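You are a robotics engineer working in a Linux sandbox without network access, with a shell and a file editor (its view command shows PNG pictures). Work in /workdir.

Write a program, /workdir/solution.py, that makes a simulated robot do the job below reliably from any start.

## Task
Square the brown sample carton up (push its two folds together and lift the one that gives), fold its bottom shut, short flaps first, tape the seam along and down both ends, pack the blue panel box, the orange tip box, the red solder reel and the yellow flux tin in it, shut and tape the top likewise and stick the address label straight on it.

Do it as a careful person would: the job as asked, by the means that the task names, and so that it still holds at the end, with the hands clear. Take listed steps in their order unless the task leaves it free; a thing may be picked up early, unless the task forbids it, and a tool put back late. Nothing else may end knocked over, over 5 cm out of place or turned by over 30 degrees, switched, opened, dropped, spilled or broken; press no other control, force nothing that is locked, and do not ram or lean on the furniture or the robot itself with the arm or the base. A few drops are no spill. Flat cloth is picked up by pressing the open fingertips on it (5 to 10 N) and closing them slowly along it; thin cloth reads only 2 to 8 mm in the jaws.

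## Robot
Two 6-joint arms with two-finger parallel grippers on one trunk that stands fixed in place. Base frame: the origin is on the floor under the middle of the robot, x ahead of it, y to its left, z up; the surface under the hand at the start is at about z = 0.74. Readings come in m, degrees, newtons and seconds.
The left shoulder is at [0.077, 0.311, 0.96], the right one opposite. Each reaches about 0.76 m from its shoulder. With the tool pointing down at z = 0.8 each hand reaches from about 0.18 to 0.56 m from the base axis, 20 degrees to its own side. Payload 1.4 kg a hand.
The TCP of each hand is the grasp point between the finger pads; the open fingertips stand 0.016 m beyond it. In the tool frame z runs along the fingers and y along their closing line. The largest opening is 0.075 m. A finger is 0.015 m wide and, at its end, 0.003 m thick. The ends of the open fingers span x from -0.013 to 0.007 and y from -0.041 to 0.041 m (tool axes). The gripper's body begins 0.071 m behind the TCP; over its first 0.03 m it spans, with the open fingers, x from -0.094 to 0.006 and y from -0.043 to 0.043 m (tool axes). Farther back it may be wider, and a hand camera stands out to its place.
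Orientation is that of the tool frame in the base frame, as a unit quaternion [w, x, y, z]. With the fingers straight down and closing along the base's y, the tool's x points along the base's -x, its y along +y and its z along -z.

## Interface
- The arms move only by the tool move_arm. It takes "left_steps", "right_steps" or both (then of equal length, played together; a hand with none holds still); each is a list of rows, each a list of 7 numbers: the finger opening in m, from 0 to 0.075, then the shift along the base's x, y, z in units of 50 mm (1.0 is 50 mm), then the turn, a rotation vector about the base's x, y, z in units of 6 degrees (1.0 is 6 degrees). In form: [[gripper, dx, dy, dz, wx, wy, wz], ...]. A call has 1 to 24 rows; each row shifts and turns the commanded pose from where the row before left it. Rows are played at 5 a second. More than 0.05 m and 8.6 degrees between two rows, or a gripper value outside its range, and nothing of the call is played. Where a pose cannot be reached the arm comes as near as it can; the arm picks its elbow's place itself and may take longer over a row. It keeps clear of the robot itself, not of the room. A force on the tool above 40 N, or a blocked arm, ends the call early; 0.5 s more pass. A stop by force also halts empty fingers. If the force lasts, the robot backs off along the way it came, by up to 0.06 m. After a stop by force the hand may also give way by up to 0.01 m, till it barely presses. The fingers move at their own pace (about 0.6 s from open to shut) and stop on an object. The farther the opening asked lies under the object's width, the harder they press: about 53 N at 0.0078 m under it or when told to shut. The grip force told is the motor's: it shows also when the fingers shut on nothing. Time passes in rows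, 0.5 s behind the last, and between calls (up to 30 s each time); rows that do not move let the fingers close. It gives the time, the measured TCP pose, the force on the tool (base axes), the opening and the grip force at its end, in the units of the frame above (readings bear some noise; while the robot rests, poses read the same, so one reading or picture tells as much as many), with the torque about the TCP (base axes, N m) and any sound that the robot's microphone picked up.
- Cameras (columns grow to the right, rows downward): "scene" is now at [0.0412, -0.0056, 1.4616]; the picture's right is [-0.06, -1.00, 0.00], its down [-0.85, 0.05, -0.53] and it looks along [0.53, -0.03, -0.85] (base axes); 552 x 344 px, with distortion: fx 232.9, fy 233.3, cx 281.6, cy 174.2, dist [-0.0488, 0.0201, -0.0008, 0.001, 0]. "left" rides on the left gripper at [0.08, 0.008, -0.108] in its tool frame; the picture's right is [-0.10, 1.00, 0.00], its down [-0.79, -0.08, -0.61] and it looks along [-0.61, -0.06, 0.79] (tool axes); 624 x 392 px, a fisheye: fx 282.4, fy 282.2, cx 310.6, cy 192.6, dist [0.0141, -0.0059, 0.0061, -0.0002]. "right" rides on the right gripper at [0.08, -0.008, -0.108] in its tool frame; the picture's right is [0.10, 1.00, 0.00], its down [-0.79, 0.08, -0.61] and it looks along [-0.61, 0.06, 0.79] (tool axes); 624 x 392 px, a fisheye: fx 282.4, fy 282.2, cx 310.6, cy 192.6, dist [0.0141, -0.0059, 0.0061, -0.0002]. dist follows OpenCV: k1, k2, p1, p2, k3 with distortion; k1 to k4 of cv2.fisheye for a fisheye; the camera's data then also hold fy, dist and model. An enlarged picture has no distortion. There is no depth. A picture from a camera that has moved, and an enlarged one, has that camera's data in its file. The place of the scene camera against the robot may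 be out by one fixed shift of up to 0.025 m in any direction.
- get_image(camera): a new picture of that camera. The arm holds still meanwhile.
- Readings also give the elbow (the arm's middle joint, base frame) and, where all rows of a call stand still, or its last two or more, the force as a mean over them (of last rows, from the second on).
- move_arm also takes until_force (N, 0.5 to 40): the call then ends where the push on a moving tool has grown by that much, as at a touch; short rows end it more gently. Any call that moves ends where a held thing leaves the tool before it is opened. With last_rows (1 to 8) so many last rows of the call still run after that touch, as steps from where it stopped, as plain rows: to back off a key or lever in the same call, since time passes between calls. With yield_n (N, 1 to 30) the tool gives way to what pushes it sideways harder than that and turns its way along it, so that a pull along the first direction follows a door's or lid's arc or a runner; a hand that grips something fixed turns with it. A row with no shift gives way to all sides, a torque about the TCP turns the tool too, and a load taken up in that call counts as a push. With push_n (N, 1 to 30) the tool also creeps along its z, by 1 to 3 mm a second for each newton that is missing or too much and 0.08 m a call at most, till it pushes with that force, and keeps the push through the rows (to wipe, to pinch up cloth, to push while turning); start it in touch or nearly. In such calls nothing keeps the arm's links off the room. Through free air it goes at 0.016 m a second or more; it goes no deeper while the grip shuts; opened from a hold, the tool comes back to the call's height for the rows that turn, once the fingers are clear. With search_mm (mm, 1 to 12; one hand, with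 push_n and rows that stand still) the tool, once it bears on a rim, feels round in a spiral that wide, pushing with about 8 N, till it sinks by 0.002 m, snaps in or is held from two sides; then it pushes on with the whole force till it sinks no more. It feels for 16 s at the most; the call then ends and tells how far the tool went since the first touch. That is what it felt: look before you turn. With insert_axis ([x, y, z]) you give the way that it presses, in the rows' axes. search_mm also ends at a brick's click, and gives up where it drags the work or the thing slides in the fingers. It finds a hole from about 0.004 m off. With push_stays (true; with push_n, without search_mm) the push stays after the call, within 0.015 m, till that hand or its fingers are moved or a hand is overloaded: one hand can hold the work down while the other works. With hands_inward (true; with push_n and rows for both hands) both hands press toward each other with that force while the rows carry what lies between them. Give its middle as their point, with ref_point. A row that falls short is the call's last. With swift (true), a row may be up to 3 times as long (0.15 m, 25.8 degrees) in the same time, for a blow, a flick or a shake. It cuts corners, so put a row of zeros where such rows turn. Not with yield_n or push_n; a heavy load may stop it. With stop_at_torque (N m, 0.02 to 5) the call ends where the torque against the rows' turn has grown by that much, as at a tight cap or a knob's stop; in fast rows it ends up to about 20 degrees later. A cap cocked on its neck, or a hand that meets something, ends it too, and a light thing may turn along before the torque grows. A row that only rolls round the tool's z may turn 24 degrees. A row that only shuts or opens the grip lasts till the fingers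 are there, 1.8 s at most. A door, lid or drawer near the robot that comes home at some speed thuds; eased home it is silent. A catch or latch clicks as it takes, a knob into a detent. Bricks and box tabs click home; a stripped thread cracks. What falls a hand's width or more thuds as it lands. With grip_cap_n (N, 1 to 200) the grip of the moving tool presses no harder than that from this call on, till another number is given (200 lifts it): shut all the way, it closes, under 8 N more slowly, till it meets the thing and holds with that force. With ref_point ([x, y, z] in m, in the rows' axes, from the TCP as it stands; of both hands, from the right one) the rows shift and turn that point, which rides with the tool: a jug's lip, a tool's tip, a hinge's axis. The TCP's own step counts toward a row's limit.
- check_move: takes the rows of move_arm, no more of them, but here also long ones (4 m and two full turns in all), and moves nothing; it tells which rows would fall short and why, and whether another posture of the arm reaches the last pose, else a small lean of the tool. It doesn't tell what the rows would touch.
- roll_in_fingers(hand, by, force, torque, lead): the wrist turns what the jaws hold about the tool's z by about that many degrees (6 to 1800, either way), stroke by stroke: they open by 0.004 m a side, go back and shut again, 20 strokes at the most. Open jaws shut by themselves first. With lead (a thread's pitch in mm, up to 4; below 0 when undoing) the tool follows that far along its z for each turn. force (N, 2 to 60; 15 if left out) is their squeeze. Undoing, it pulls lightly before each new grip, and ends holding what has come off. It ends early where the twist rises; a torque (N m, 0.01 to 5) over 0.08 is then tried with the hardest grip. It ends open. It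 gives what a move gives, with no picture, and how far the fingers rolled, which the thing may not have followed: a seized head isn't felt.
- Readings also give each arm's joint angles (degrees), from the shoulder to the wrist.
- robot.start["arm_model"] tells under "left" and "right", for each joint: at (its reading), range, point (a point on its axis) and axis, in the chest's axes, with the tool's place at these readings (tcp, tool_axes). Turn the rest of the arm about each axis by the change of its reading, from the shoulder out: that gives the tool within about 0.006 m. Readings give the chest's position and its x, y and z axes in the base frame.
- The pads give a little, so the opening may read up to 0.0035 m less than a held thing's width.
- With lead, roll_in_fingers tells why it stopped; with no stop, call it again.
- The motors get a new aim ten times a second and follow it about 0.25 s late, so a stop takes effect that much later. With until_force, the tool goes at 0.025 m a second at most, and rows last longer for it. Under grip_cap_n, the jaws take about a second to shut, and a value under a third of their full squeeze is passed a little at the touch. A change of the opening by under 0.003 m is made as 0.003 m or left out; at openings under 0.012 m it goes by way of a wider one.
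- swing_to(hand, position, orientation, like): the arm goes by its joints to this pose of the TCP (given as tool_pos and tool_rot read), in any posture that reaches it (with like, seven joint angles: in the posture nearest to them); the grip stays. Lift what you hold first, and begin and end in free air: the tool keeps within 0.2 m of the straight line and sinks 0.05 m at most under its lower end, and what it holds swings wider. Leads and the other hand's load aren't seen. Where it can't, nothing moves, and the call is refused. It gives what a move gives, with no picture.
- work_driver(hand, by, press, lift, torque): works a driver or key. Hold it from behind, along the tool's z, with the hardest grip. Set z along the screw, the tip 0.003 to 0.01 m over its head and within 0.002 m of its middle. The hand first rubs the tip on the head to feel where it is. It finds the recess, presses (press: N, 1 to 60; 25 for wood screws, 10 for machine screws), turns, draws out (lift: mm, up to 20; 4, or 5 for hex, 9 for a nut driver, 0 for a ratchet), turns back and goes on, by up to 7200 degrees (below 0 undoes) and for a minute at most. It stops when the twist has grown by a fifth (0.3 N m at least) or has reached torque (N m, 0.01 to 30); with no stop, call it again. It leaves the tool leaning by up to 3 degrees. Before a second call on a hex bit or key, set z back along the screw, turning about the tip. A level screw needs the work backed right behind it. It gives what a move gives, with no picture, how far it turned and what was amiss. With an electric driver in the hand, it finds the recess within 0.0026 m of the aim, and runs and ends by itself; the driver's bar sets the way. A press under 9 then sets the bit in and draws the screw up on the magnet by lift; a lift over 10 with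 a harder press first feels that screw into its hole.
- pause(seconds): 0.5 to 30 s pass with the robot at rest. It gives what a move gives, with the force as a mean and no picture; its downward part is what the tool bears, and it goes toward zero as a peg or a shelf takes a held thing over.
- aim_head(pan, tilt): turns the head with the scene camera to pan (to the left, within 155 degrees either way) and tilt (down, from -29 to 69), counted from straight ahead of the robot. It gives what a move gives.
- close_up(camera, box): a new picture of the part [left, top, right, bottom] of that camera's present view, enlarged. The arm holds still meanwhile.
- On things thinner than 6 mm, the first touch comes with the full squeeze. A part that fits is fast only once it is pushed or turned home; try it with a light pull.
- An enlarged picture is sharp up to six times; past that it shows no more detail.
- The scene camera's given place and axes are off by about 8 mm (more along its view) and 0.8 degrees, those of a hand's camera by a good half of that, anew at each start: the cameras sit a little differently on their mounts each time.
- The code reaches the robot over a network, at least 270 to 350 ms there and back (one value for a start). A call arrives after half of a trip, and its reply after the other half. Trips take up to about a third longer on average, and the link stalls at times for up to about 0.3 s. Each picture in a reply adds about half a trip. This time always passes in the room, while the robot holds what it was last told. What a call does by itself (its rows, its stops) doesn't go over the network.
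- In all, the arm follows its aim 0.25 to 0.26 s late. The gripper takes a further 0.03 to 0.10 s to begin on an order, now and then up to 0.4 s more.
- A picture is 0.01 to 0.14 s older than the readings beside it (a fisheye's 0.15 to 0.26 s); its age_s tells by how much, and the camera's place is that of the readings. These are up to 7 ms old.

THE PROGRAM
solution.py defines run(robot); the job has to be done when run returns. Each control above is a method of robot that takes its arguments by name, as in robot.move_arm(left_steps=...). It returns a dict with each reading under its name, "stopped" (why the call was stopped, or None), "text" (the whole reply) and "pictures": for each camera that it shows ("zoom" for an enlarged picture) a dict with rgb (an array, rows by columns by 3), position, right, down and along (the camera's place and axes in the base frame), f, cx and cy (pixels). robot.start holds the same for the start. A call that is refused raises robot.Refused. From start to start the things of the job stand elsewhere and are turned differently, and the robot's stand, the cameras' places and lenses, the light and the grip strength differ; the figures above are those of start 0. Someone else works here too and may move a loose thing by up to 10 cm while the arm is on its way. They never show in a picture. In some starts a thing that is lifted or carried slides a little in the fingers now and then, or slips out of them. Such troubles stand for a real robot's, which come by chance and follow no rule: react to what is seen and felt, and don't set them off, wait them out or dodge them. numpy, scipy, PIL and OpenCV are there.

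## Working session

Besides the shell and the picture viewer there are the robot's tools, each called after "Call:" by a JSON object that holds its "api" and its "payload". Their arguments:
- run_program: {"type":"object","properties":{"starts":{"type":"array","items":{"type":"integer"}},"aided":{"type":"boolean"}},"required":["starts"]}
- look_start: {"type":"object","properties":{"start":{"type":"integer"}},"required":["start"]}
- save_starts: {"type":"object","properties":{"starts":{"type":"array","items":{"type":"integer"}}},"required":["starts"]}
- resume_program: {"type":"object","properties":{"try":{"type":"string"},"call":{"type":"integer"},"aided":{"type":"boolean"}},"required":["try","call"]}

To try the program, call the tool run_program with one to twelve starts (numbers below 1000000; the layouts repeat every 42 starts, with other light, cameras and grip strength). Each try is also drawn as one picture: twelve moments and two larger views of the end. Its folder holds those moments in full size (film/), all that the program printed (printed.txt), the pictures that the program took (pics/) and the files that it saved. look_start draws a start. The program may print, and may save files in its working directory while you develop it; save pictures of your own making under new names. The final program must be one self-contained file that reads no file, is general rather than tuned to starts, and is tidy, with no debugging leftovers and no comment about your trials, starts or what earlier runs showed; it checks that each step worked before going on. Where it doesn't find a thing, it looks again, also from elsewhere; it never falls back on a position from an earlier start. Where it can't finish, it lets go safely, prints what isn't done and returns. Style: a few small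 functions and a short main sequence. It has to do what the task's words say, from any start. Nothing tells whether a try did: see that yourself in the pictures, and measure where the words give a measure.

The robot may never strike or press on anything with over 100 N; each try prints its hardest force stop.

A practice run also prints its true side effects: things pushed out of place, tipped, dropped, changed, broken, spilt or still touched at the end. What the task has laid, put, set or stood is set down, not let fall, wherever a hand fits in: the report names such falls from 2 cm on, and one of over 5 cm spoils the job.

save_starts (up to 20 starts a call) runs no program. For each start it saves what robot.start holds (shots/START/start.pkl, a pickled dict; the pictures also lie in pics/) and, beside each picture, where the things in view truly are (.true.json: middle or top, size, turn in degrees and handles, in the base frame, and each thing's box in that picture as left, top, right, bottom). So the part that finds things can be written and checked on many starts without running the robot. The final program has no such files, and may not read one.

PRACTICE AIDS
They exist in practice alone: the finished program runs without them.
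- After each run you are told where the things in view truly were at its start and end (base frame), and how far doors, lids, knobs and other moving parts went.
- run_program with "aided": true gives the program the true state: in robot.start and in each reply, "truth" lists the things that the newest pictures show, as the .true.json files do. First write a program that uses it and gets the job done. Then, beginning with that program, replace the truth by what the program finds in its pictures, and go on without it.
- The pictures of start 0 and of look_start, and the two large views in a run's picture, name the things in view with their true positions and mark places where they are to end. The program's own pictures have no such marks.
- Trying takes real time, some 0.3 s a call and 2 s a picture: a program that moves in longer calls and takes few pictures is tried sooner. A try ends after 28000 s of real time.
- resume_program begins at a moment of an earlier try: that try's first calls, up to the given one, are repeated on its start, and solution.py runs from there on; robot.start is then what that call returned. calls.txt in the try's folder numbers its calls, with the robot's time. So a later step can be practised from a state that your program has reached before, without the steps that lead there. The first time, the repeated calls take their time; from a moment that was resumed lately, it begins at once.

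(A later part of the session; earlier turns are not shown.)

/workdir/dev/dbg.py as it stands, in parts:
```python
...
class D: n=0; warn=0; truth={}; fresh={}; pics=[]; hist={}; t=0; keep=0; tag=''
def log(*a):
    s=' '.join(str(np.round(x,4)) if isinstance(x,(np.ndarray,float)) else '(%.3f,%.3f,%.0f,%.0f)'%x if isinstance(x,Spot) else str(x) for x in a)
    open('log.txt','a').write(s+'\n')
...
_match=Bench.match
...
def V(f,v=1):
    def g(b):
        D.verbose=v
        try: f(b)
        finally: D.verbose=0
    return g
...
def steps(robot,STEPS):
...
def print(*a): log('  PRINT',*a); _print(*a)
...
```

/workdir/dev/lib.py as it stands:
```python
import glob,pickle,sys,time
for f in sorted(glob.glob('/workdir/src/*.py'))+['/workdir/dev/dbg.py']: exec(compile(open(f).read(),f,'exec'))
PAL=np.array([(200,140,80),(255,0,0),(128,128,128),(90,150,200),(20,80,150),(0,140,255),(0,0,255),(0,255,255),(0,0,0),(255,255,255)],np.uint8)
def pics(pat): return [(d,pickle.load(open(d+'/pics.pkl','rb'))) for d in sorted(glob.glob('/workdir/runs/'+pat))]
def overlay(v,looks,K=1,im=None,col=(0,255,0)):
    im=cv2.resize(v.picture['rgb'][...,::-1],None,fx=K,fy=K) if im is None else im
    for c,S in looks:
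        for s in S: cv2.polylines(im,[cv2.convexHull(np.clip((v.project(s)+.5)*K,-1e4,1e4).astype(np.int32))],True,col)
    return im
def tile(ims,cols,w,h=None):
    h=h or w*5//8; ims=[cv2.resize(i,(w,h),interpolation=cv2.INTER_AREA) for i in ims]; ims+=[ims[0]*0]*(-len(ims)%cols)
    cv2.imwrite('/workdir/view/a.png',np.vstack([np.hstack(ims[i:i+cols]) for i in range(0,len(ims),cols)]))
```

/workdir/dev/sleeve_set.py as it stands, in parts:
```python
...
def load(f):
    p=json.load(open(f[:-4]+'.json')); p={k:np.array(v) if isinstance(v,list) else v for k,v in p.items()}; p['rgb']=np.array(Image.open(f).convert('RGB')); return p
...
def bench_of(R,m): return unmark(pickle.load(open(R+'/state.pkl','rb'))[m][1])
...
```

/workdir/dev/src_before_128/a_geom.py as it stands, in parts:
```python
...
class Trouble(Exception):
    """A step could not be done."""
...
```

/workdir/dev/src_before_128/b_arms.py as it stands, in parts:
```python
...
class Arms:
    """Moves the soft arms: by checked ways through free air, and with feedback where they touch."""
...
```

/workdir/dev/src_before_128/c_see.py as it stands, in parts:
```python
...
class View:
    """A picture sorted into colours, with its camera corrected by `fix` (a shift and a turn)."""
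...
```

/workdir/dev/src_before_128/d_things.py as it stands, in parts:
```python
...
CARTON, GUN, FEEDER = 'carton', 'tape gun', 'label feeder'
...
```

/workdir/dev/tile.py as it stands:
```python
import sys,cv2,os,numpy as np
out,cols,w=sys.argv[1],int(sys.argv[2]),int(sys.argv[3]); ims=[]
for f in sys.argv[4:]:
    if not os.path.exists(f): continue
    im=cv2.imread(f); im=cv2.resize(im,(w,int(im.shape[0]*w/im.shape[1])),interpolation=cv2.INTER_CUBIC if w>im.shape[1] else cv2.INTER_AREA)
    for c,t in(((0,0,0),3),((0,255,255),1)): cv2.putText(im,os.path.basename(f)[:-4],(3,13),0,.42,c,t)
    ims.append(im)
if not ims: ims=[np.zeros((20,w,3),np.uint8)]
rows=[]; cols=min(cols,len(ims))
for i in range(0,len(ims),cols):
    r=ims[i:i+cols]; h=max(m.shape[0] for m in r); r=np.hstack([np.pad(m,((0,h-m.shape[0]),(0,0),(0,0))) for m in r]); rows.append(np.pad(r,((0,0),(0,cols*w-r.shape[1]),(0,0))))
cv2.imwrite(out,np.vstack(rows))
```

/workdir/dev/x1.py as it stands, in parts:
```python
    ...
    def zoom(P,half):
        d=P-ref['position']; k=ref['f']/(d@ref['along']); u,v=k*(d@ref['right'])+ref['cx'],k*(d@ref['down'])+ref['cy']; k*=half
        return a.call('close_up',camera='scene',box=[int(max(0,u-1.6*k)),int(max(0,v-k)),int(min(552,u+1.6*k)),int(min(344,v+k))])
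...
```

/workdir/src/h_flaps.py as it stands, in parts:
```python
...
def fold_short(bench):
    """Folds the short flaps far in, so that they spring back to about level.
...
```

```bash
cd /workdir && cat > dev/s2 <<'EOF'
#!/bin/bash
# s2 <run prefix>: last mark, warnings, end of failed logs
cd /workdir; for d in $(ls -d runs/$1* | sort -V); do echo "--- ${d#runs/} $(grep '^==' $d/log.txt | tail -1 | awk '{print $2,$4,$5}') $(grep 'label skew [-0-9]' $d/log.txt | tail -1| sed -E 's/ +/ /g')"; grep -E '^  ! |PRINT|Trouble|Error|Refused|taped False|in carton.*False|moved' $d/log.txt | grep -v -E "heard: [a-z, ]*'\]$" | sed -E 's/ +/ /g; s/move_arm //; s/stopped in row [0-9]+ //; s/the force on the tool passed its limit at//' | cut -c1-115 | head -${2:-7}; done
EOF
chmod +x dev/s2; dev/s2 128
```

```text
--- 128_start2 stand 217 t=416 
 ! 88 ['(left hand):  40 N']
 ! 143 ['(right hand): the held thing left the tool']
 ! 145 ['(right hand): the held thing left the tool']
 moved carton 48 0.540
 ! 154 ['(right hand): the held thing left the tool']
 moved carton 24 0.185
 moved carton 20 0.222
--- 128_start6 stand 115 t=246 
 moved carton 143 0.121
 raise Trouble('the carton does not come to its place')
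<run_path>.Trouble: the carton does not come to its place
--- 128_start7 stand 223 t=471 
 PRINT kept old spot carton 0.173
 moved carton 122 0.584
 raise Trouble('the carton does not come to its place')
<run_path>.Trouble: the carton does not come to its place
--- 128_start10 stand 207 t=402 
 ! 108 ['(left hand):  40 N']
 moved carton 65 1.365
 raise Trouble('the carton does not come to its place')
<run_path>.Trouble: the carton does not come to its place
--- 128_start12 stand 200 t=436 
 moved carton 74 1.716
 raise Trouble('the carton does not come to its place')
<run_path>.Trouble: the carton does not come to its place
--- 128_start13 stand 121 t=275 
 raise Trouble('the carton does not come to its place')
<run_path>.Trouble: the carton does not come to its place
--- 128_start14 survey 33 t=47 
 moved tape gun 281 0.316
 ! 54 ["right hand out of reach: row 3 (row 3: the arm would meet the robot's body; short by 0.01 m and 0.0 degrees
 ! 56 ["right hand out of reach: row 1 (row 1: the arm would meet the robot's body; short by 0.009 m and 0.0 degree
 ! 65 ["right hand out of reach: row 3 (row 3: the arm would meet the robot's body; short by 0.011 m and 0.0 degree
 ! 67 ["right hand out of reach: row 1 (row 1: the arm would meet the robot's body; short by 0.01 m and 0.0 degrees
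 ! 76 ["right hand out of reach: row 3 (row 3: the arm would meet the robot's body; short by 0.01 m and 0.0 degrees
 ! 78 ["right hand out of reach: row 1 (row 1: the arm would meet the robot's body; short by 0.01 m and 1.0 degrees
--- 128_start15 stand 146 t=308 
 moved carton 165 1.733
 moved carton 152 0.352
 raise Trouble('the carton does not come to its place')
<run_path>.Trouble: the carton does not come to its place
--- 128_start16 stand 110 t=229 
 moved carton 37 0.126
 raise Trouble('the carton does not come to its place')
<run_path>.Trouble: the carton does not come to its place
--- 128_start17  
 raise Trouble('the %s is nowhere to be seen' % name)
<run_path>.Trouble: the red solder reel is nowhere to be seen
--- 128_start18 stand 251 t=542 
 ! 317 ['(right hand):  40 N']
 moved carton 287 0.552
 raise Trouble('the carton does not come to its place')
<run_path>.Trouble: the carton does not come to its place
--- 128_start19 stand 143 t=315 
 ! 69 ['(left hand):  41 N']
 raise Trouble('the carton does not come to its place')
<run_path>.Trouble: the carton does not come to its place
```

```bash
cd /workdir && for s in 13 16; do sed -n '/== stand/,$p' runs/128_start$s/log.txt | head -7 | sed -E 's/ [a-z]{2,3}f=-?[01]\b//g; s/ +/ /g' | cut -c1-130; done; sed -n '121,140p' runs/128_start13/calls.txt | awk '{printf "%s:%s ",$1,$2}'; echo; cut -c1-120 runs/128_start14/log.txt | sed -E 's/ [a-z]{2,3}f=-?[01]\b//g; s/ +/ /g' | sed -n '8,20p'; cut -c1-120 runs/128_start17/log.txt | head -12; cat > dev/y1.py <<'EOF'
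def run(robot):
    def f(b):
        n=D.n; g=Arms.glide
        def gl(a,*S,**k):
            if D.n>n+45: raise Trouble('enough')
            return g(a,*S,**k)
        Arms.glide=gl; fold_short(b)
    steps(robot,[('stand',0),('short',V(f,2))])
EOF
dev/res "125_start2:stand" dev/y1.py
```

```text
== stand call 121 t=275
#122 t=275 find carton (0.374,-0.037,-84,88) m0.03 err -1,-1,0 tilt 90 bw=91 lw=88 rw=88
 shear -1.3
#125 t=285 find carton (0.374,-0.036,-83,88) m0.03 err -1,0,1 tilt 90 bw=91 lw=88 rw=88
 no match carton
#168 t=339 find carton (0.372,-0.062,-24,34) m0.03 err -2,0,1 tilt 90 bw=145 lw=34 rw=34
#171 t=350 find carton (0.372,-0.062,-24,34) m0.02 err -2,1,1 tilt 90 bw=145 lw=34 rw=34
== stand call 110 t=229
#111 t=229 find carton (0.385,-0.031,-88,88) m0.03 err 2,-1,0 tilt 90 bw=91 lw=88 rw=88
 shear -2.0
#114 t=239 find carton (0.385,-0.031,-88,88) m0.03 err 2,-1,0 tilt 90 bw=91 lw=88 rw=88
 no match carton
#155 t=289 find carton (0.584,-0.049,-14,49) m0.19 err 209,-38,-12 tilt 90 bw=145 lw=34 rw=34
#158 t=300 find carton (0.592,-0.028,-6,39) m0.11 err 279,-50,-5 tilt 90 bw=145 rw=34
121:276.1 122:276.8 123:280.2 124:284.9 125:285.2 126:287.4 127:289.1 128:290.6 129:291.6 130:292.9 131:294.1 132:295.1 133:296.2 134:297.3 135:298.5 136:299.6 137:300.6 138:302.1 139:303.1 140:304.8 
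#33 t=47 find tin (0.629,-0.545,-90,0) m0.01 err -3,6,0
[ 0.0126 0.0114 -0.015 0.0002 0.0042 0.005 ] edges [ 278 753 516 -664]
== survey call 33 t=47
#35 t=57 find gun (0.538,-0.351,-213,0) m0.11 err 69,5,136
#40 t=71 find gun (0.453,-0.341,-213,0) m0.12 err 70,5,136
#42 t=73 find gun (0.453,-0.342,-214,0) m0.12 err 70,4,135
#46 t=86 find gun (0.362,-0.334,-227,0) m0.13 err 66,-3,122
 no match tape gun
#50 t=89 find gun (0.296,-0.327,-349,0) m0.02 err 0,4,0
 moved tape gun 281 0.316
#53 t=98 find gun (0.296,-0.326,-350,0) m0.03 err 0,5,0
 ! 54 move_arm ["right hand out of reach: row 3 (row 3: the arm would meet the robot's body; short by 0.01 m and 0.0 de
 handle seen [-2 -2]
#26 t=44 find gun (0.469,-0.257,11,0) m0.01 err 0,-1,0
#27 t=44 find carton (0.459,0.024,-89,0) m0.01 err -1,-1,0 tilt 0 fbf=0 lbf=0 lw=2 rbf=0
#28 t=44 find feeder (0.428,0.337,-89,0) m0.09 err -3,2,0
#29 t=44 find box (0.484,0.471,-106,0) m0.10 err -4,2,0
#30 t=44 find box (0.564,-0.445,-83,0) m0.00 err 0,-3,1
   no match red solder reel
   no match red solder reel
Traceback (most recent call last):
  File "solution.py", line 2298, in steps
    else: b=Bench(Arms(robot)); b.calibrate(); b.survey(); log(b.fix,'edges',mm([b.near,b.back,b.left,b.right])); mark(b
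                                               ~~~~~~~~^^
  File "solution.py", line 932, in survey
runs/125_start2 stand call 128
23:43:41
```

Call:
{"api": "resume_program", "payload": {"try": "125_start2", "call": 128, "aided": true}}

```text
start 2: the program ran to its end; ended at 304 s after 46 calls; force stops 0; side effects: so carton front bottom is still touched; so carton right bottom is still touched; picture: runs/129_start2/film.png
truly, at the start (base frame, m): blue panel box middle [0.688, 0.23, 0.759], turned 129.0 degrees; brown sample carton inside top [0.448, 0.078, 0.818], turned -108.0 degrees; orange tip box middle [0.605, -0.501, 0.752], turned 126.0 degrees; red solder reel middle [0.488, 0.402, 0.756], turned -18.0 degrees; yellow flux tin middle [0.416, -0.482, 0.755], turned -78.0 degrees; address label middle [0.445, 0.285, 0.815], turned -96.0 degrees; label feeder middle [0.477, 0.282, 0.777], turned -96.0 degrees; brown sample carton left bottom flap middle [0.42, 0.124, 0.748], turned to 0.0 degrees (shut 90.0, open 0.0); brown sample carton front bottom flap middle [0.406, 0.091, 0.742], turned to 0.0 degrees (shut 90.0, open 0.0); brown sample carton back bottom flap middle [0.36, -0.052, 0.751], turned to 0.0 degrees (shut 90.0, open 0.0); brown sample carton left wall middle [0.499, 0.099, 0.748], turned to 2.0 degrees (shut 90.0, open 0.0); brown sample carton back wall middle [0.443, -0.078, 0.751], turned to 178.0 degrees (shut 90.0, open 0.0); brown sample carton left top flap middle [0.577, 0.074, 0.748], turned to 0.0 degrees (shut 90.0, open 0.0); brown sample carton front top flap middle [0.57, 0.039, 0.742], turned to 0.0 degrees (shut 90.0, open 0.0); brown sample carton back top flap middle [0.525, -0.104,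 0.751], turned to 0.0 degrees (shut 90.0, open 0.0); red tape gun middle [0.469, -0.306, 0.769], turned 10.0 degrees
truly, at the end (base frame, m): brown sample carton middle [0.339, 0.054, 0.864], turned -66.0 degrees; blue panel box middle [0.688, 0.23, 0.759], turned 129.0 degrees; brown sample carton inside top [0.41, 0.085, 0.906], turned -66.0 degrees; red solder reel middle [0.488, 0.402, 0.756], turned -18.0 degrees; yellow flux tin middle [0.416, -0.482, 0.755], turned -78.0 degrees; address label middle [0.445, 0.285, 0.815], turned -96.0 degrees; brown sample carton left bottom flap middle [0.366, 0.127, 0.946], turned to 1.4 degrees (shut 90.0, open 0.0); brown sample carton left wall middle [0.367, 0.128, 0.864], turned to 43.2 degrees (shut 90.0, open 0.0); brown sample carton right bottom flap middle [0.454, -0.074, 0.946], turned to 4.4 degrees (shut 90.0, open 0.0); brown sample carton right wall middle [0.453, -0.077, 0.864], turned to 43.2 degrees (shut 90.0, open 0.0); brown sample carton back bottom flap middle [0.481, -0.003, 0.95], turned to -1.4 degrees (shut 90.0, open 0.0); brown sample carton front bottom flap middle [0.337, 0.053, 0.95], turned to -3.5 degrees (shut 90.0, open 0.0); brown sample carton back wall middle [0.481, -0.003, 0.864], turned to 136.8 degrees (shut 90.0, open 0.0); brown sample carton left top flap middle [0.367, 0.128, 0.782], turned to -0.0 degrees (shut 90.0, open 0.0); brown sample carton right top flap middle [0.453, -0.077, 0.781], turned to 0.0 degrees (shut 90.0, open 0.0); brown sample carton front top flap middle [0.339, 0.054, 0.778], turned to -1.3 degrees (shut 90.0, open 0.0)
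truly, parts that move: brown sample carton left bottom flap turns from 90 (shut) to 0 (open) degrees: 0 at the start, 0 to 4.6 on the way, 1.4 at the end; brown sample carton front bottom flap turns from 90 (shut) to 0 (open) degrees: 0 at the start, -3.5 to 0 on the way, -3.5 at the end; brown sample carton back bottom flap turns from 90 (shut) to 0 (open) degrees: 0 at the start, -1.4 to 0.6 on the way, -1.4 at the end; brown sample carton left wall turns from 90 (shut) to 0 (open) degrees: 2 at the start, 2 to 90.5 on the way, 43.2 at the end; brown sample carton back wall turns from 90 (shut) to 0 (open) degrees: 178 at the start, 89.5 to 178 on the way, 136.8 at the end; brown sample carton left top flap turns from 90 (shut) to 0 (open) degrees: 0 at the start, 0 to 0 on the way, -0 at the end; brown sample carton front top flap turns from 90 (shut) to 0 (open) degrees: 0 at the start, -1.3 to 1.4 on the way, -1.3 at the end; brown sample carton back top flap turns from 90 (shut) to 0 (open) degrees: 0 at the start, 0 to 0.3 on the way, 0.3 at the end
```

```bash
cd /workdir && cut -c1-150 runs/129_*/log.txt | sed -E 's/ +/ /g' | head -16
```

```text
#129 t=0 find carton (0.383,0.001,-90,93) m0.06 err 0,-2,0 tilt 90 bbf=0 btf=0 bw=89 fbf=0 ftf=1 lbf=0 ltf=0 lw=90 rbf=0 rtf=0 rw=90
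 shear 0.7
#132 t=270 find carton (0.383,0.001,-90,93) m0.08 err 0,-2,0 tilt 90 bbf=0 btf=0 bw=89 fbf=0 lbf=0 ltf=0 lw=90 rbf=0 rtf=0 rw=90
#134 L [ 0 -1 2] [-1 0 0] w0 R [ 0 -2 0] [3 0 2] w0 [306 2] -90.0 90 bw=89 lw=90 rw=90
#136 L [-1 0 1] [ 1 -1 1] w0 R [ 0 -1 0] [2 0 1] w0 [306 2] -90.0 90 bw=89 lw=90 rw=90
#138 L [-1 0 -1] [0 0 0] w0 R [-2 0 1] [-1 -1 -1] w0 [306 2] -90.0 90 bw=89 lw=90 rw=90
#140 L [-1 0 0] [-1 0 -2] w0 R [ 0 -3 -1] [-5 -3 -1] w0 [305 8] -91.0 90 bw=90 lw=89 rbf=2 rw=89
#142 L [ 0 0 -1] [0 1 0] w0 R [ 1 -5 0] [-1 -2 0] w0 [304 10] -91.0 90 bw=90 lbf=2 lw=89 rbf=7 rw=89
#144 L [ 1 4 -2] [0 2 1] w0 R [ 1 -6 -2] [-1 -4 -1] w0 [306 15] -90.0 90 bw=92 lbf=3 lw=87 rbf=11 rw=87
#146 L [ 1 4 -2] [ 1 3 -1] w0 R [ 1 -2 -3] [ 2 -2 2] w0 [307 17] -89.0 90 bw=93 lbf=3 lw=86 rbf=13 rw=86
#148 L [-1 1 0] [0 2 0] w0 R [-2 6 2] [-4 -2 0] w0 [340 30] -70.0 90 bw=120 lbf=3 lw=59 rbf=4 rw=59
#150 L [-1 -1 1] [-1 1 -1] w0 R [-1 6 2] [-2 -1 0] w0 [340 31] -70.0 90 bw=121 lbf=2 lw=58 rbf=4 rw=58
#152 L [-1 -1 1] [-1 2 0] w0 R [3 0 6] [ 0 -3 1] w0 [342 33] -69.0 90 bw=123 lbf=3 lw=56 rbf=4 rw=56
#154 L [ 1 -1 1] [2 2 0] w0 R [4 1 6] [ 1 -2 4] w0 [343 34] -69.0 90 bw=124 lbf=3 lw=55 rbf=4 rw=55
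#156 L [ 1 -1 1] [0 2 1] w0 R [4 1 5] [ 0 -4 5] w0 [343 34] -69.0 90 bw=124 lbf=3 lw=55 rbf=4 rw=55
#158 L [ 1 -1 0] [-4 1 0] w0 R [3 2 4] [ 0 -2 3] w0 [343 34] -69.0 90 bw=124 lbf=3 lw=55 rbf=3 rw=55
```

```bash
cd /workdir && head -1 runs/128_start14/log.txt; ls runs/128_start14/pics runs/128_start17/pics | grep -v json | tr '\n' ' ' | cut -c1-900; cat > /tmp/t.py <<'EOF'
exec(open('/workdir/dev/sleeve_set.py').read())
R='/workdir/runs/126_start2'; b=bench_of('/workdir/runs/125_start2','stand'); s=b.spots[CARTON]
fs=sorted(glob.glob(R+'/pics/*zoom.png'),key=lambda f:int(f.split('/')[-1].split('_')[0]))
for f in fs[-31:-18]:
    b.detail=View(load(f),b.tables['scene'],b.fix); r=_match(b,CARTON,b.detail,[s]); print(f[-12:-9],r and np.round([r.y*1000,r.yaw,r.bend],1),end=' ')
EOF
python3 /tmp/t.py; Z14=$(ls runs/128_start14/pics/*zoom.png); Z17=$(ls runs/128_start17/pics/*zoom.png | tail -2);  python3 dev/tile.py view/t.png 3 420 $(echo $Z14 | tr ' ' '\n' | sed -n '6p;13p') $(ls runs/128_start14/pics/*scene.png | sed -n 3p) $Z17 $(ls runs/128_start17/pics/*scene.png | tail -1)
```

```text
#26 t=47 find gun (0.538,-0.350,-212,0) m0.10 err 69,6,138
runs/128_start14/pics: 000_left.png 000_right.png 000_scene.png 005_scene.png 006_left.png 007_right.png 008_scene.png 012_zoom.png 016_zoom.png 020_zoom.png 023_zoom.png 027_zoom.png 031_scene.png 032_zoom.png 033_zoom.png 034_zoom.png 035_zoom.png 036_zoom.png 037_zoom.png 038_zoom.png 039_zoom.png 042_zoom.png 050_zoom.png 052_zoom.png 057_zoom.png 060_zoom.png 061_scene.png 062_zoom.png 066_zoom.png 068_right.png 079_zoom.png 081_right.png 092_zoom.png 094_right.png 105_zoom.png 107_right.png  runs/128_start17/pics: 000_left.png 000_right.png 000_scene.png 004_scene.png 005_left.png 006_right.png 007_scene.png 011_zoom.png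 015_zoom.png 019_zoom.png 022_zoom.png 026_zoom.png 030_scene.png 031_zoom.png 032_zoom.png 033_zoom.png 034_zoom.png 035_zoom.png 036_zoom.png 040_scene.png 041_zoom.png 044_scene.png Traceback (most recent call last):
  File "/tmp/t.py", line 5, in <module>
    b.detail=View(load(f),b.tables['scene'],b.fix); r=_match(b,CARTON,b.detail,[s]); print(f[-12:-9],r and np.round([r.y*1000,r.yaw,r.bend],1),end=' ')
                                                                                     ~~~~~^^^^^^^^^^^^^^^^^^^^^^^^^^^^^^^^^^^^^^^^^^^^^^^^^^^^^^^^^^^^^
TypeError: print() got an unexpected keyword argument 'end'
```

View /workdir/view/t.png

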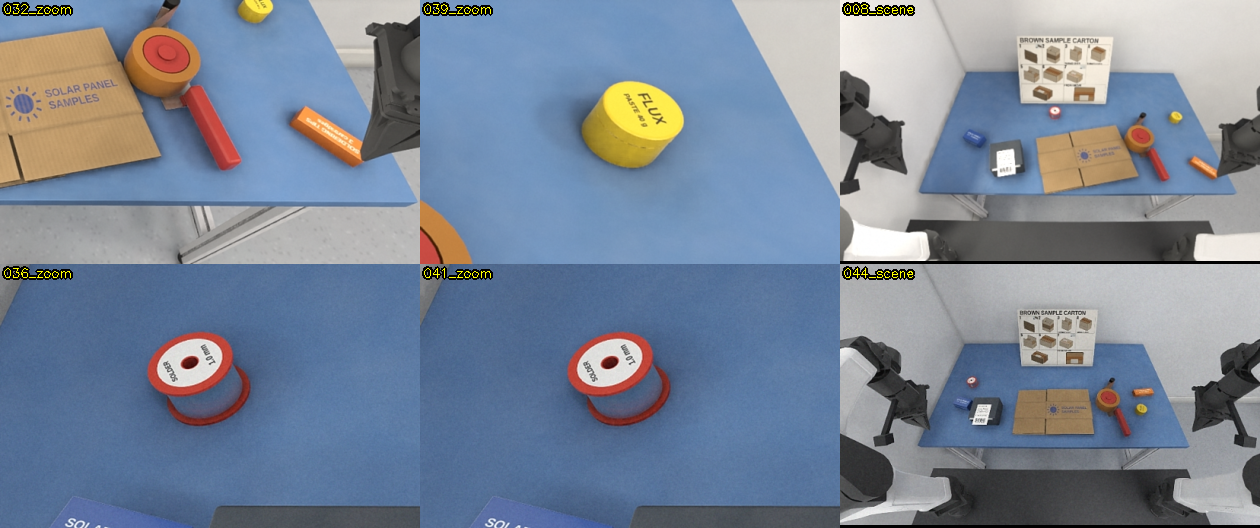

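```bash
cd /workdir && sed -n '/^class Item/,/^class Gun/p;/^ITEMS/,$p' src/d_things.py; sed -n '1,/def misfit/p' src/c_see.py; cat dev/offline.py | head -40; ls shots | wc -l
```

```text
class Item(NamedTuple):
    colour: str
    size: tuple
    period: int             # the turn after which it looks the same; 0 if it is round
    bends = ()              # bends to try, from the least to the most, if it has creases

    def boxes(self, spot):
        return [spot.block(*self.size)]

    def looks(self, spot):
        solid = spot.block(*self.size).corners() if self.period else spot.drum(self.size[0] / 2, (0, self.size[2]))
        return [(self.colour, [solid])]


class Gun(NamedTuple):
ITEMS = {'blue panel box': Item('blue sheen', (.08, .046, .038), 180),
         'orange tip box': Item('orange tape', (.1, .032, .024), 180),
         'red solder reel': Item('red pink', (.052, .052, .032), 0),
         'yellow flux tin': Item('yellow', (.048, .048, .03), 0)}


# ---------------------------------------------------------------- seeing

# log(red / green) and log(blue / green), counted from the table's
HUES = {'table': (0, 0), 'blue': (-.12, .25), 'sheen': (.14, .1), 'grey': (.23, -.25), 'card': (.45, -.59),
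        'tape': (.62, -.83), 'orange': (.78, -.96), 'red': (1.1, -.36), 'pink': (.6, -.22), 'yellow': (.36, -1.3)}
COLOURS = [*HUES, 'dark', 'white']
FINGERS = np.array([(x, s * y, z) for s in (1, -1) for x, y, z in
                    ((.007, .003, .016), (-.008, .003, .016), (.007, .023, -.05), (-.07, .023, -.05))])


def logs(picture):
    return np.log(cv2.GaussianBlur(picture['rgb'].astype(np.float32), (0, 0), .8) + 8)


def table_colour(picture):
    """The commonest bluish colour."""
    light = logs(picture)
    blueness = light[..., 2] - light[..., 0]
    return np.median(light[blueness > .75 * np.percentile(blueness, 93)], 0)


class View:
    """A picture sorted into colours, with its camera corrected by `fix` (a shift and a turn)."""

    def __init__(self, picture, table, fix=np.zeros(6)):
        self.picture = picture
        self.correct(fix)
        self.matrix = np.array([[picture['f'], 0, picture['cx']], [0, picture.get('fy', picture['f']), picture['cy']],
                                [0, 0, 1]])
        self.dist = vec(*picture.get('dist', np.zeros(5)))
        self.fisheye = picture.get('model') == 'fisheye'
        self.cover = 0.                                 # how many pixels speak for the last fit
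        light = logs(picture) - table
        self.hue = light[..., (0, 2)] - light[..., 1:2]
        self.colour = np.argmin([((self.hue - centre) ** 2).sum(-1) for centre in HUES.values()], 0)
        grey = self.colour == COLOURS.index('grey')
        self.colour[grey & (light[..., 1] < -.05)] = COLOURS.index('dark')
        self.colour[grey & (light[..., 1] > .3)] = COLOURS.index('white')

    def correct(self, fix):
        self.origin = self.picture['position'] + fix[:3]
        self.axes = cv2.Rodrigues(fix[3:])[0] @ np.column_stack([self.picture[k] for k in ('right', 'down', 'along')])

    def project(self, points):
        local = (points - self.origin) @ self.axes
        flat = local[..., :2] / np.maximum(local[..., 2:], .01)
        radius, k = np.linalg.norm(flat, axis=-1, keepdims=True) + 1e-9, self.dist
        if self.fisheye:
            flat = flat / radius * np.arctan(radius) * np.polyval([*k[::-1], 1], np.arctan(radius) ** 2)
        else:
            flat = flat * (1 + k[0] * radius ** 2 + k[1] * radius ** 4)
        return flat * np.diag(self.matrix)[:2] + self.matrix[:2, 2]

    def on_level(self, pixels, z):
        """Where the pixels' rays meet the height z."""
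        undistort = cv2.fisheye.undistortPoints if self.fisheye else cv2.undistortPoints
        flat = undistort(np.reshape(pixels, (-1, 1, 2)).astype(float), self.matrix, self.dist)[:, 0]
        rays = np.c_[flat, np.ones(len(flat))] @ self.axes.T
        return self.origin + rays * (z - self.origin[2]) / rays[:, 2:]

    def has(self, colours):
        return np.isin(self.colour, [COLOURS.index(name) for name in colours.split()])

    def draw(self, solids):
        """The mask of convex solids, each given by its corners."""
        mask = np.zeros(self.colour.shape, np.uint8)
        for corners in solids:
            pixels = np.clip(self.project(corners) * 16, -1e6, 1e6).astype(np.int32)
            cv2.fillConvexPoly(mask, cv2.convexHull(pixels), 1, shift=4)
        return mask

    def share(self, solids, colours, outside=()):
        """How much of the solids' outline has these colours."""
        mask = self.draw(solids) > self.draw(outside)
        return self.has(colours)[mask].mean() if mask.any() else 0.

    def misfit(self, looks, outside):
exec(open('/workdir/dev/lib.py').read())
import json,os
os.makedirs('/tmp/fake',exist_ok=True); os.chdir('/tmp/fake')
def truth(s):
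    o={}
    for c in ('left','right','scene'):
        d=json.load(open(f'/workdir/shots/{s}/pics/000_{c}.true.json'))
        for t in d['things']: o[t['name'].replace('brown sample carton','C')]=t
    return o
exec(open('/workdir/dev/fake.py').read().split("if __name__")[0].replace("S={}; exec(open('/workdir/solution.py').read(),S);","S=globals();"))
SCORES=[]
class Dry(Bench):
    def __init__(s,n):
        T=truth(n); s.arms=Arms(Fake(n)); s.kinds={GUN:Gun(),CARTON:Flat(),FEEDER:Feeder(),**ITEMS}; s.n=n
        if 'C' not in T: t=T['C inside']; T['C']=dict(centre=Spot(*t['top'][:2],t['yaw']).at(0,.042),yaw=t['yaw'])
        if 'red tape gun' not in T: T['red tape gun']=dict(centre=(.369,-.356),yaw=10)
        s.spots={k:true_spot(k,T) for k in s.kinds}; g=s.spots[GUN]; s.near=max(.18,g.x-.195); far=g.x+.5; s.back=far-.21; s.left=g.y+.865; s.right=g.y-.32
        s.furniture=[Box(vec(s.near+.35,0,TABLE-.1),vec(.36,1,.1)),Box(vec(far,(s.left+s.right)/2,.9),vec(.21,.24,.16)),Box(vec(.5,s.left+.22,1),vec(1,.2,1))]
        s.park()
    def find(s,name): return s.spots[name]
_tog=together
def together(*a,**k):
    r=_tog(*a,**k); SCORES.append(r[1]); return r
_eit=either
def either(*a,**k):
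    r=_eit(*a,**k); SCORES.append(r[1]); return r
def F(s): return '(%.2f,%.2f,%.0f)'%s[:3]
20
```

```bash
cd /workdir; wc -l src/*.py; cat src/h_flaps.py; diff dev/src_before_128/h_flaps.py src/h_flaps.py
```

```text
   284 src/a_geom.py
   219 src/b_arms.py
   171 src/c_see.py
   166 src/d_things.py
   202 src/e_bench.py
   173 src/f_square.py
   170 src/g_carry.py
    98 src/h_flaps.py
   175 src/i_gun.py
   136 src/j_tape.py
   160 src/k_pack.py
   179 src/l_label.py
    52 src/m_main.py
  2185 total


# ---------------------------------------------------------------- folding the flaps

def facing(spot, hand):
    """The spot, turned by right angles till its x points to this hand's side."""
    return spot._replace(yaw=90 * SIDE[hand] + wrap(spot.yaw, 90))


def fold(bench, yaw, plan):
    """Folds two opposite flaps at once, so that the carton stays put, and holds them till their creases have set."""
    arms = bench.arms
    for _ in range(3):
        if isinstance(bench.kinds[CARTON], Sleeve):     # pushed at its ends, it folds flat unless it is square
            bring(bench, yaw, .05)
            true_up(bench)
        else:
            bring(bench, yaw, .018 if bench.spots[CARTON].bend > -15 else .08)
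        *stages, last = bench.approach(CARTON, plan)
        done = arms.follow(*stages, within=.006, tries=4, limit=16, most=.03) and arms.follow(last, limit=11, most=.012)
        arms.wait(20 if done else .5)
        arms.withdraw(*SIDE, back=.11)
        if done:
            return
        bench.find(CARTON)
    raise Trouble('the flaps do not fold')


def splay(bench):
    """Bends the short flaps outward, to make room for the grippers."""
    def plan(spot):
        def way(hand, turn, tilt):
            def aim(angle, off=0.):
                flap = side.axes @ spin(1, angle)
                point = side.at(.112, 0, UPRIGHT) + flap @ vec(-.002 - off, 0, .055)
                return touching(point, leaning(heading(side.yaw + SIDE[hand] * turn), tilt), flap[:, 0])
            side = facing(spot, hand)
            return [aim(0, .025).moved(.05 * Z), aim(0, .025), *map(aim, range(0, 81, 10))]
        return together(way, bench.obstacles(CARTON), (0, 12, 24), (20, 28))[0]

    fold(bench, -90, plan)
    bench.spots[CARTON] = bench.spots[CARTON]._replace(bend=-45)
    bench.find(CARTON)


def fold_short(bench):
    """Folds the short flaps far in, so that they spring back to about level.

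    The empty sleeve would slide toward the flap that gives first. So the left hand backs it till the right flap is level.
    """
    def plan(spot):
        def way(hand, turn):
            def aim(angle, off=0.):
                flap, radius = side.axes @ spin(1, -angle), np.interp(angle, (15, 75, 110), (.054, .05, .058))
                point = flap @ vec(.002 + off, 0, radius) if angle > 0 else FLAP * flap[:, 2] + side.axes @ vec(.002 + off, 0, -.021)
                axes = leaning(heading(side.yaw + SIDE[hand] * turn), min(42, 168 - angle))
                return touching(side.at(.112, 0, unfolded.rim) + point, axes, -flap[:, 0])
            side, first = facing(spot, hand), -60 * (spot.bend < -15)
            near, level = aim(first, .025), list(map(aim, range(first, 91, 10)))
            if empty and hand == 'left':
                low = [aim(0, off).moved(-.046 * Z) for off in (.025, 0)]
                level = low + [low[1]] * 9 + [low[0], near] + level
            elif empty:
                level = [near] + level + [level[-1]] * 12
            return [near.moved(.05 * Z), near, *level, *map(aim, range(100, 151 if empty else 141, 10))]
        return together(way, bench.obstacles(CARTON) + unfolded.boxes(spot)[-2:], (0, 12, 24))[0]

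    unfolded = bench.kinds[CARTON]
    empty = isinstance(unfolded, Sleeve)
    for _ in range(3):
        fold(bench, -90, plan)
        spot = bench.spots[CARTON]
        bench.kinds[CARTON], bench.spots[CARTON] = Standing(unfolded.rim, 'long'), spot._replace(bend=0)
        with suppress(Trouble):
            if bench.misfit(CARTON, bench.find(CARTON)) < .1:
                return
        bench.kinds[CARTON], bench.spots[CARTON] = unfolded, bench.spots[CARTON]._replace(bend=90 * empty)
        bench.find(CARTON)
    raise Trouble('the short flaps do not stay folded')


def fold_long(bench):
    """Each hand's upper finger folds a long flap; the lower one meets the wall, so that neither flap gets far ahead."""
    def plan(spot):
        def way(hand, tilt):
            def aim(gap, up, lean=54):
                axes = rot(out, -SIDE[hand] * tilt) @ leaning(SIDE[hand] * side.axes[:, 1], 0, -out, lean)
                return Aim(side.at(WIDTH / 2 + gap - .066 * cos(lean), 0, bench.kinds[CARTON].rim + up), axes, .066,
                           TIP + vec(-.003, .033 * np.sign(axes[2, 1]), 0))
            side = facing(spot, hand)
            out = side.axes[:, 0]
            return [aim(.07, .1), aim(.064, .053), *(aim(*place) for place in np.linspace((.039, .055), (.011, .049), 5)),
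                    *(aim(.004, *place) for place in np.linspace((.044, 54), (.003, 42), 6)), aim(.004, .003, 42).pressing(-5 * Z)]
        return together(way, bench.obstacles(CARTON), (0, 15, -15, 30))[0]

    fold(bench, 0, plan)
    bench.spots[CARTON] = bench.spots[CARTON]._replace(bend=52)
    bench.find(CARTON)
47c47,50
<     """Folds the short flaps far in, so that they spring back to about level."""
---
>     """Folds the short flaps far in, so that they spring back to about level.
> 
>     The empty sleeve would slide toward the flap that gives first. So the left hand backs it till the right flap is level.
>     """
54c57
<                 return touching(side.at(.112, 0, bench.kinds[CARTON].rim) + point, axes, -flap[:, 0])
---
>                 return touching(side.at(.112, 0, unfolded.rim) + point, axes, -flap[:, 0])
56,57c59,66
<             return [aim(first, .025).moved(.05 * Z), aim(first, .025), *map(aim, range(first, last + 1, 10))]
<         return together(way, bench.obstacles(CARTON) + bench.kinds[CARTON].boxes(spot)[-2:], (0, 12, 24))[0]
---
>             near, level = aim(first, .025), list(map(aim, range(first, 91, 10)))
>             if empty and hand == 'left':
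>                 low = [aim(0, off).moved(-.046 * Z) for off in (.025, 0)]
>                 level = low + [low[1]] * 9 + [low[0], near] + level
>             elif empty:
>                 level = [near] + level + [level[-1]] * 12
>             return [near.moved(.05 * Z), near, *level, *map(aim, range(100, 151 if empty else 141, 10))]
>         return together(way, bench.obstacles(CARTON) + unfolded.boxes(spot)[-2:], (0, 12, 24))[0]
59,63c68,79
<     last = 150 if bench.kinds[CARTON].rim == BOTTOM_UP else 140     # at the top they meet the packed items
<     fold(bench, -90, plan)
<     bench.kinds[CARTON] = Standing(bench.kinds[CARTON].rim, 'long')
<     bench.spots[CARTON] = bench.spots[CARTON]._replace(bend=0)
<     bench.find(CARTON)
---
>     unfolded = bench.kinds[CARTON]
>     empty = isinstance(unfolded, Sleeve)
>     for _ in range(3):
>         fold(bench, -90, plan)
>         spot = bench.spots[CARTON]
>         bench.kinds[CARTON], bench.spots[CARTON] = Standing(unfolded.rim, 'long'), spot._replace(bend=0)
>         with suppress(Trouble):
>             if bench.misfit(CARTON, bench.find(CARTON)) < .1:
>                 return
>         bench.kinds[CARTON], bench.spots[CARTON] = unfolded, bench.spots[CARTON]._replace(bend=90 * empty)
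>         bench.find(CARTON)
>     raise Trouble('the short flaps do not stay folded')
```

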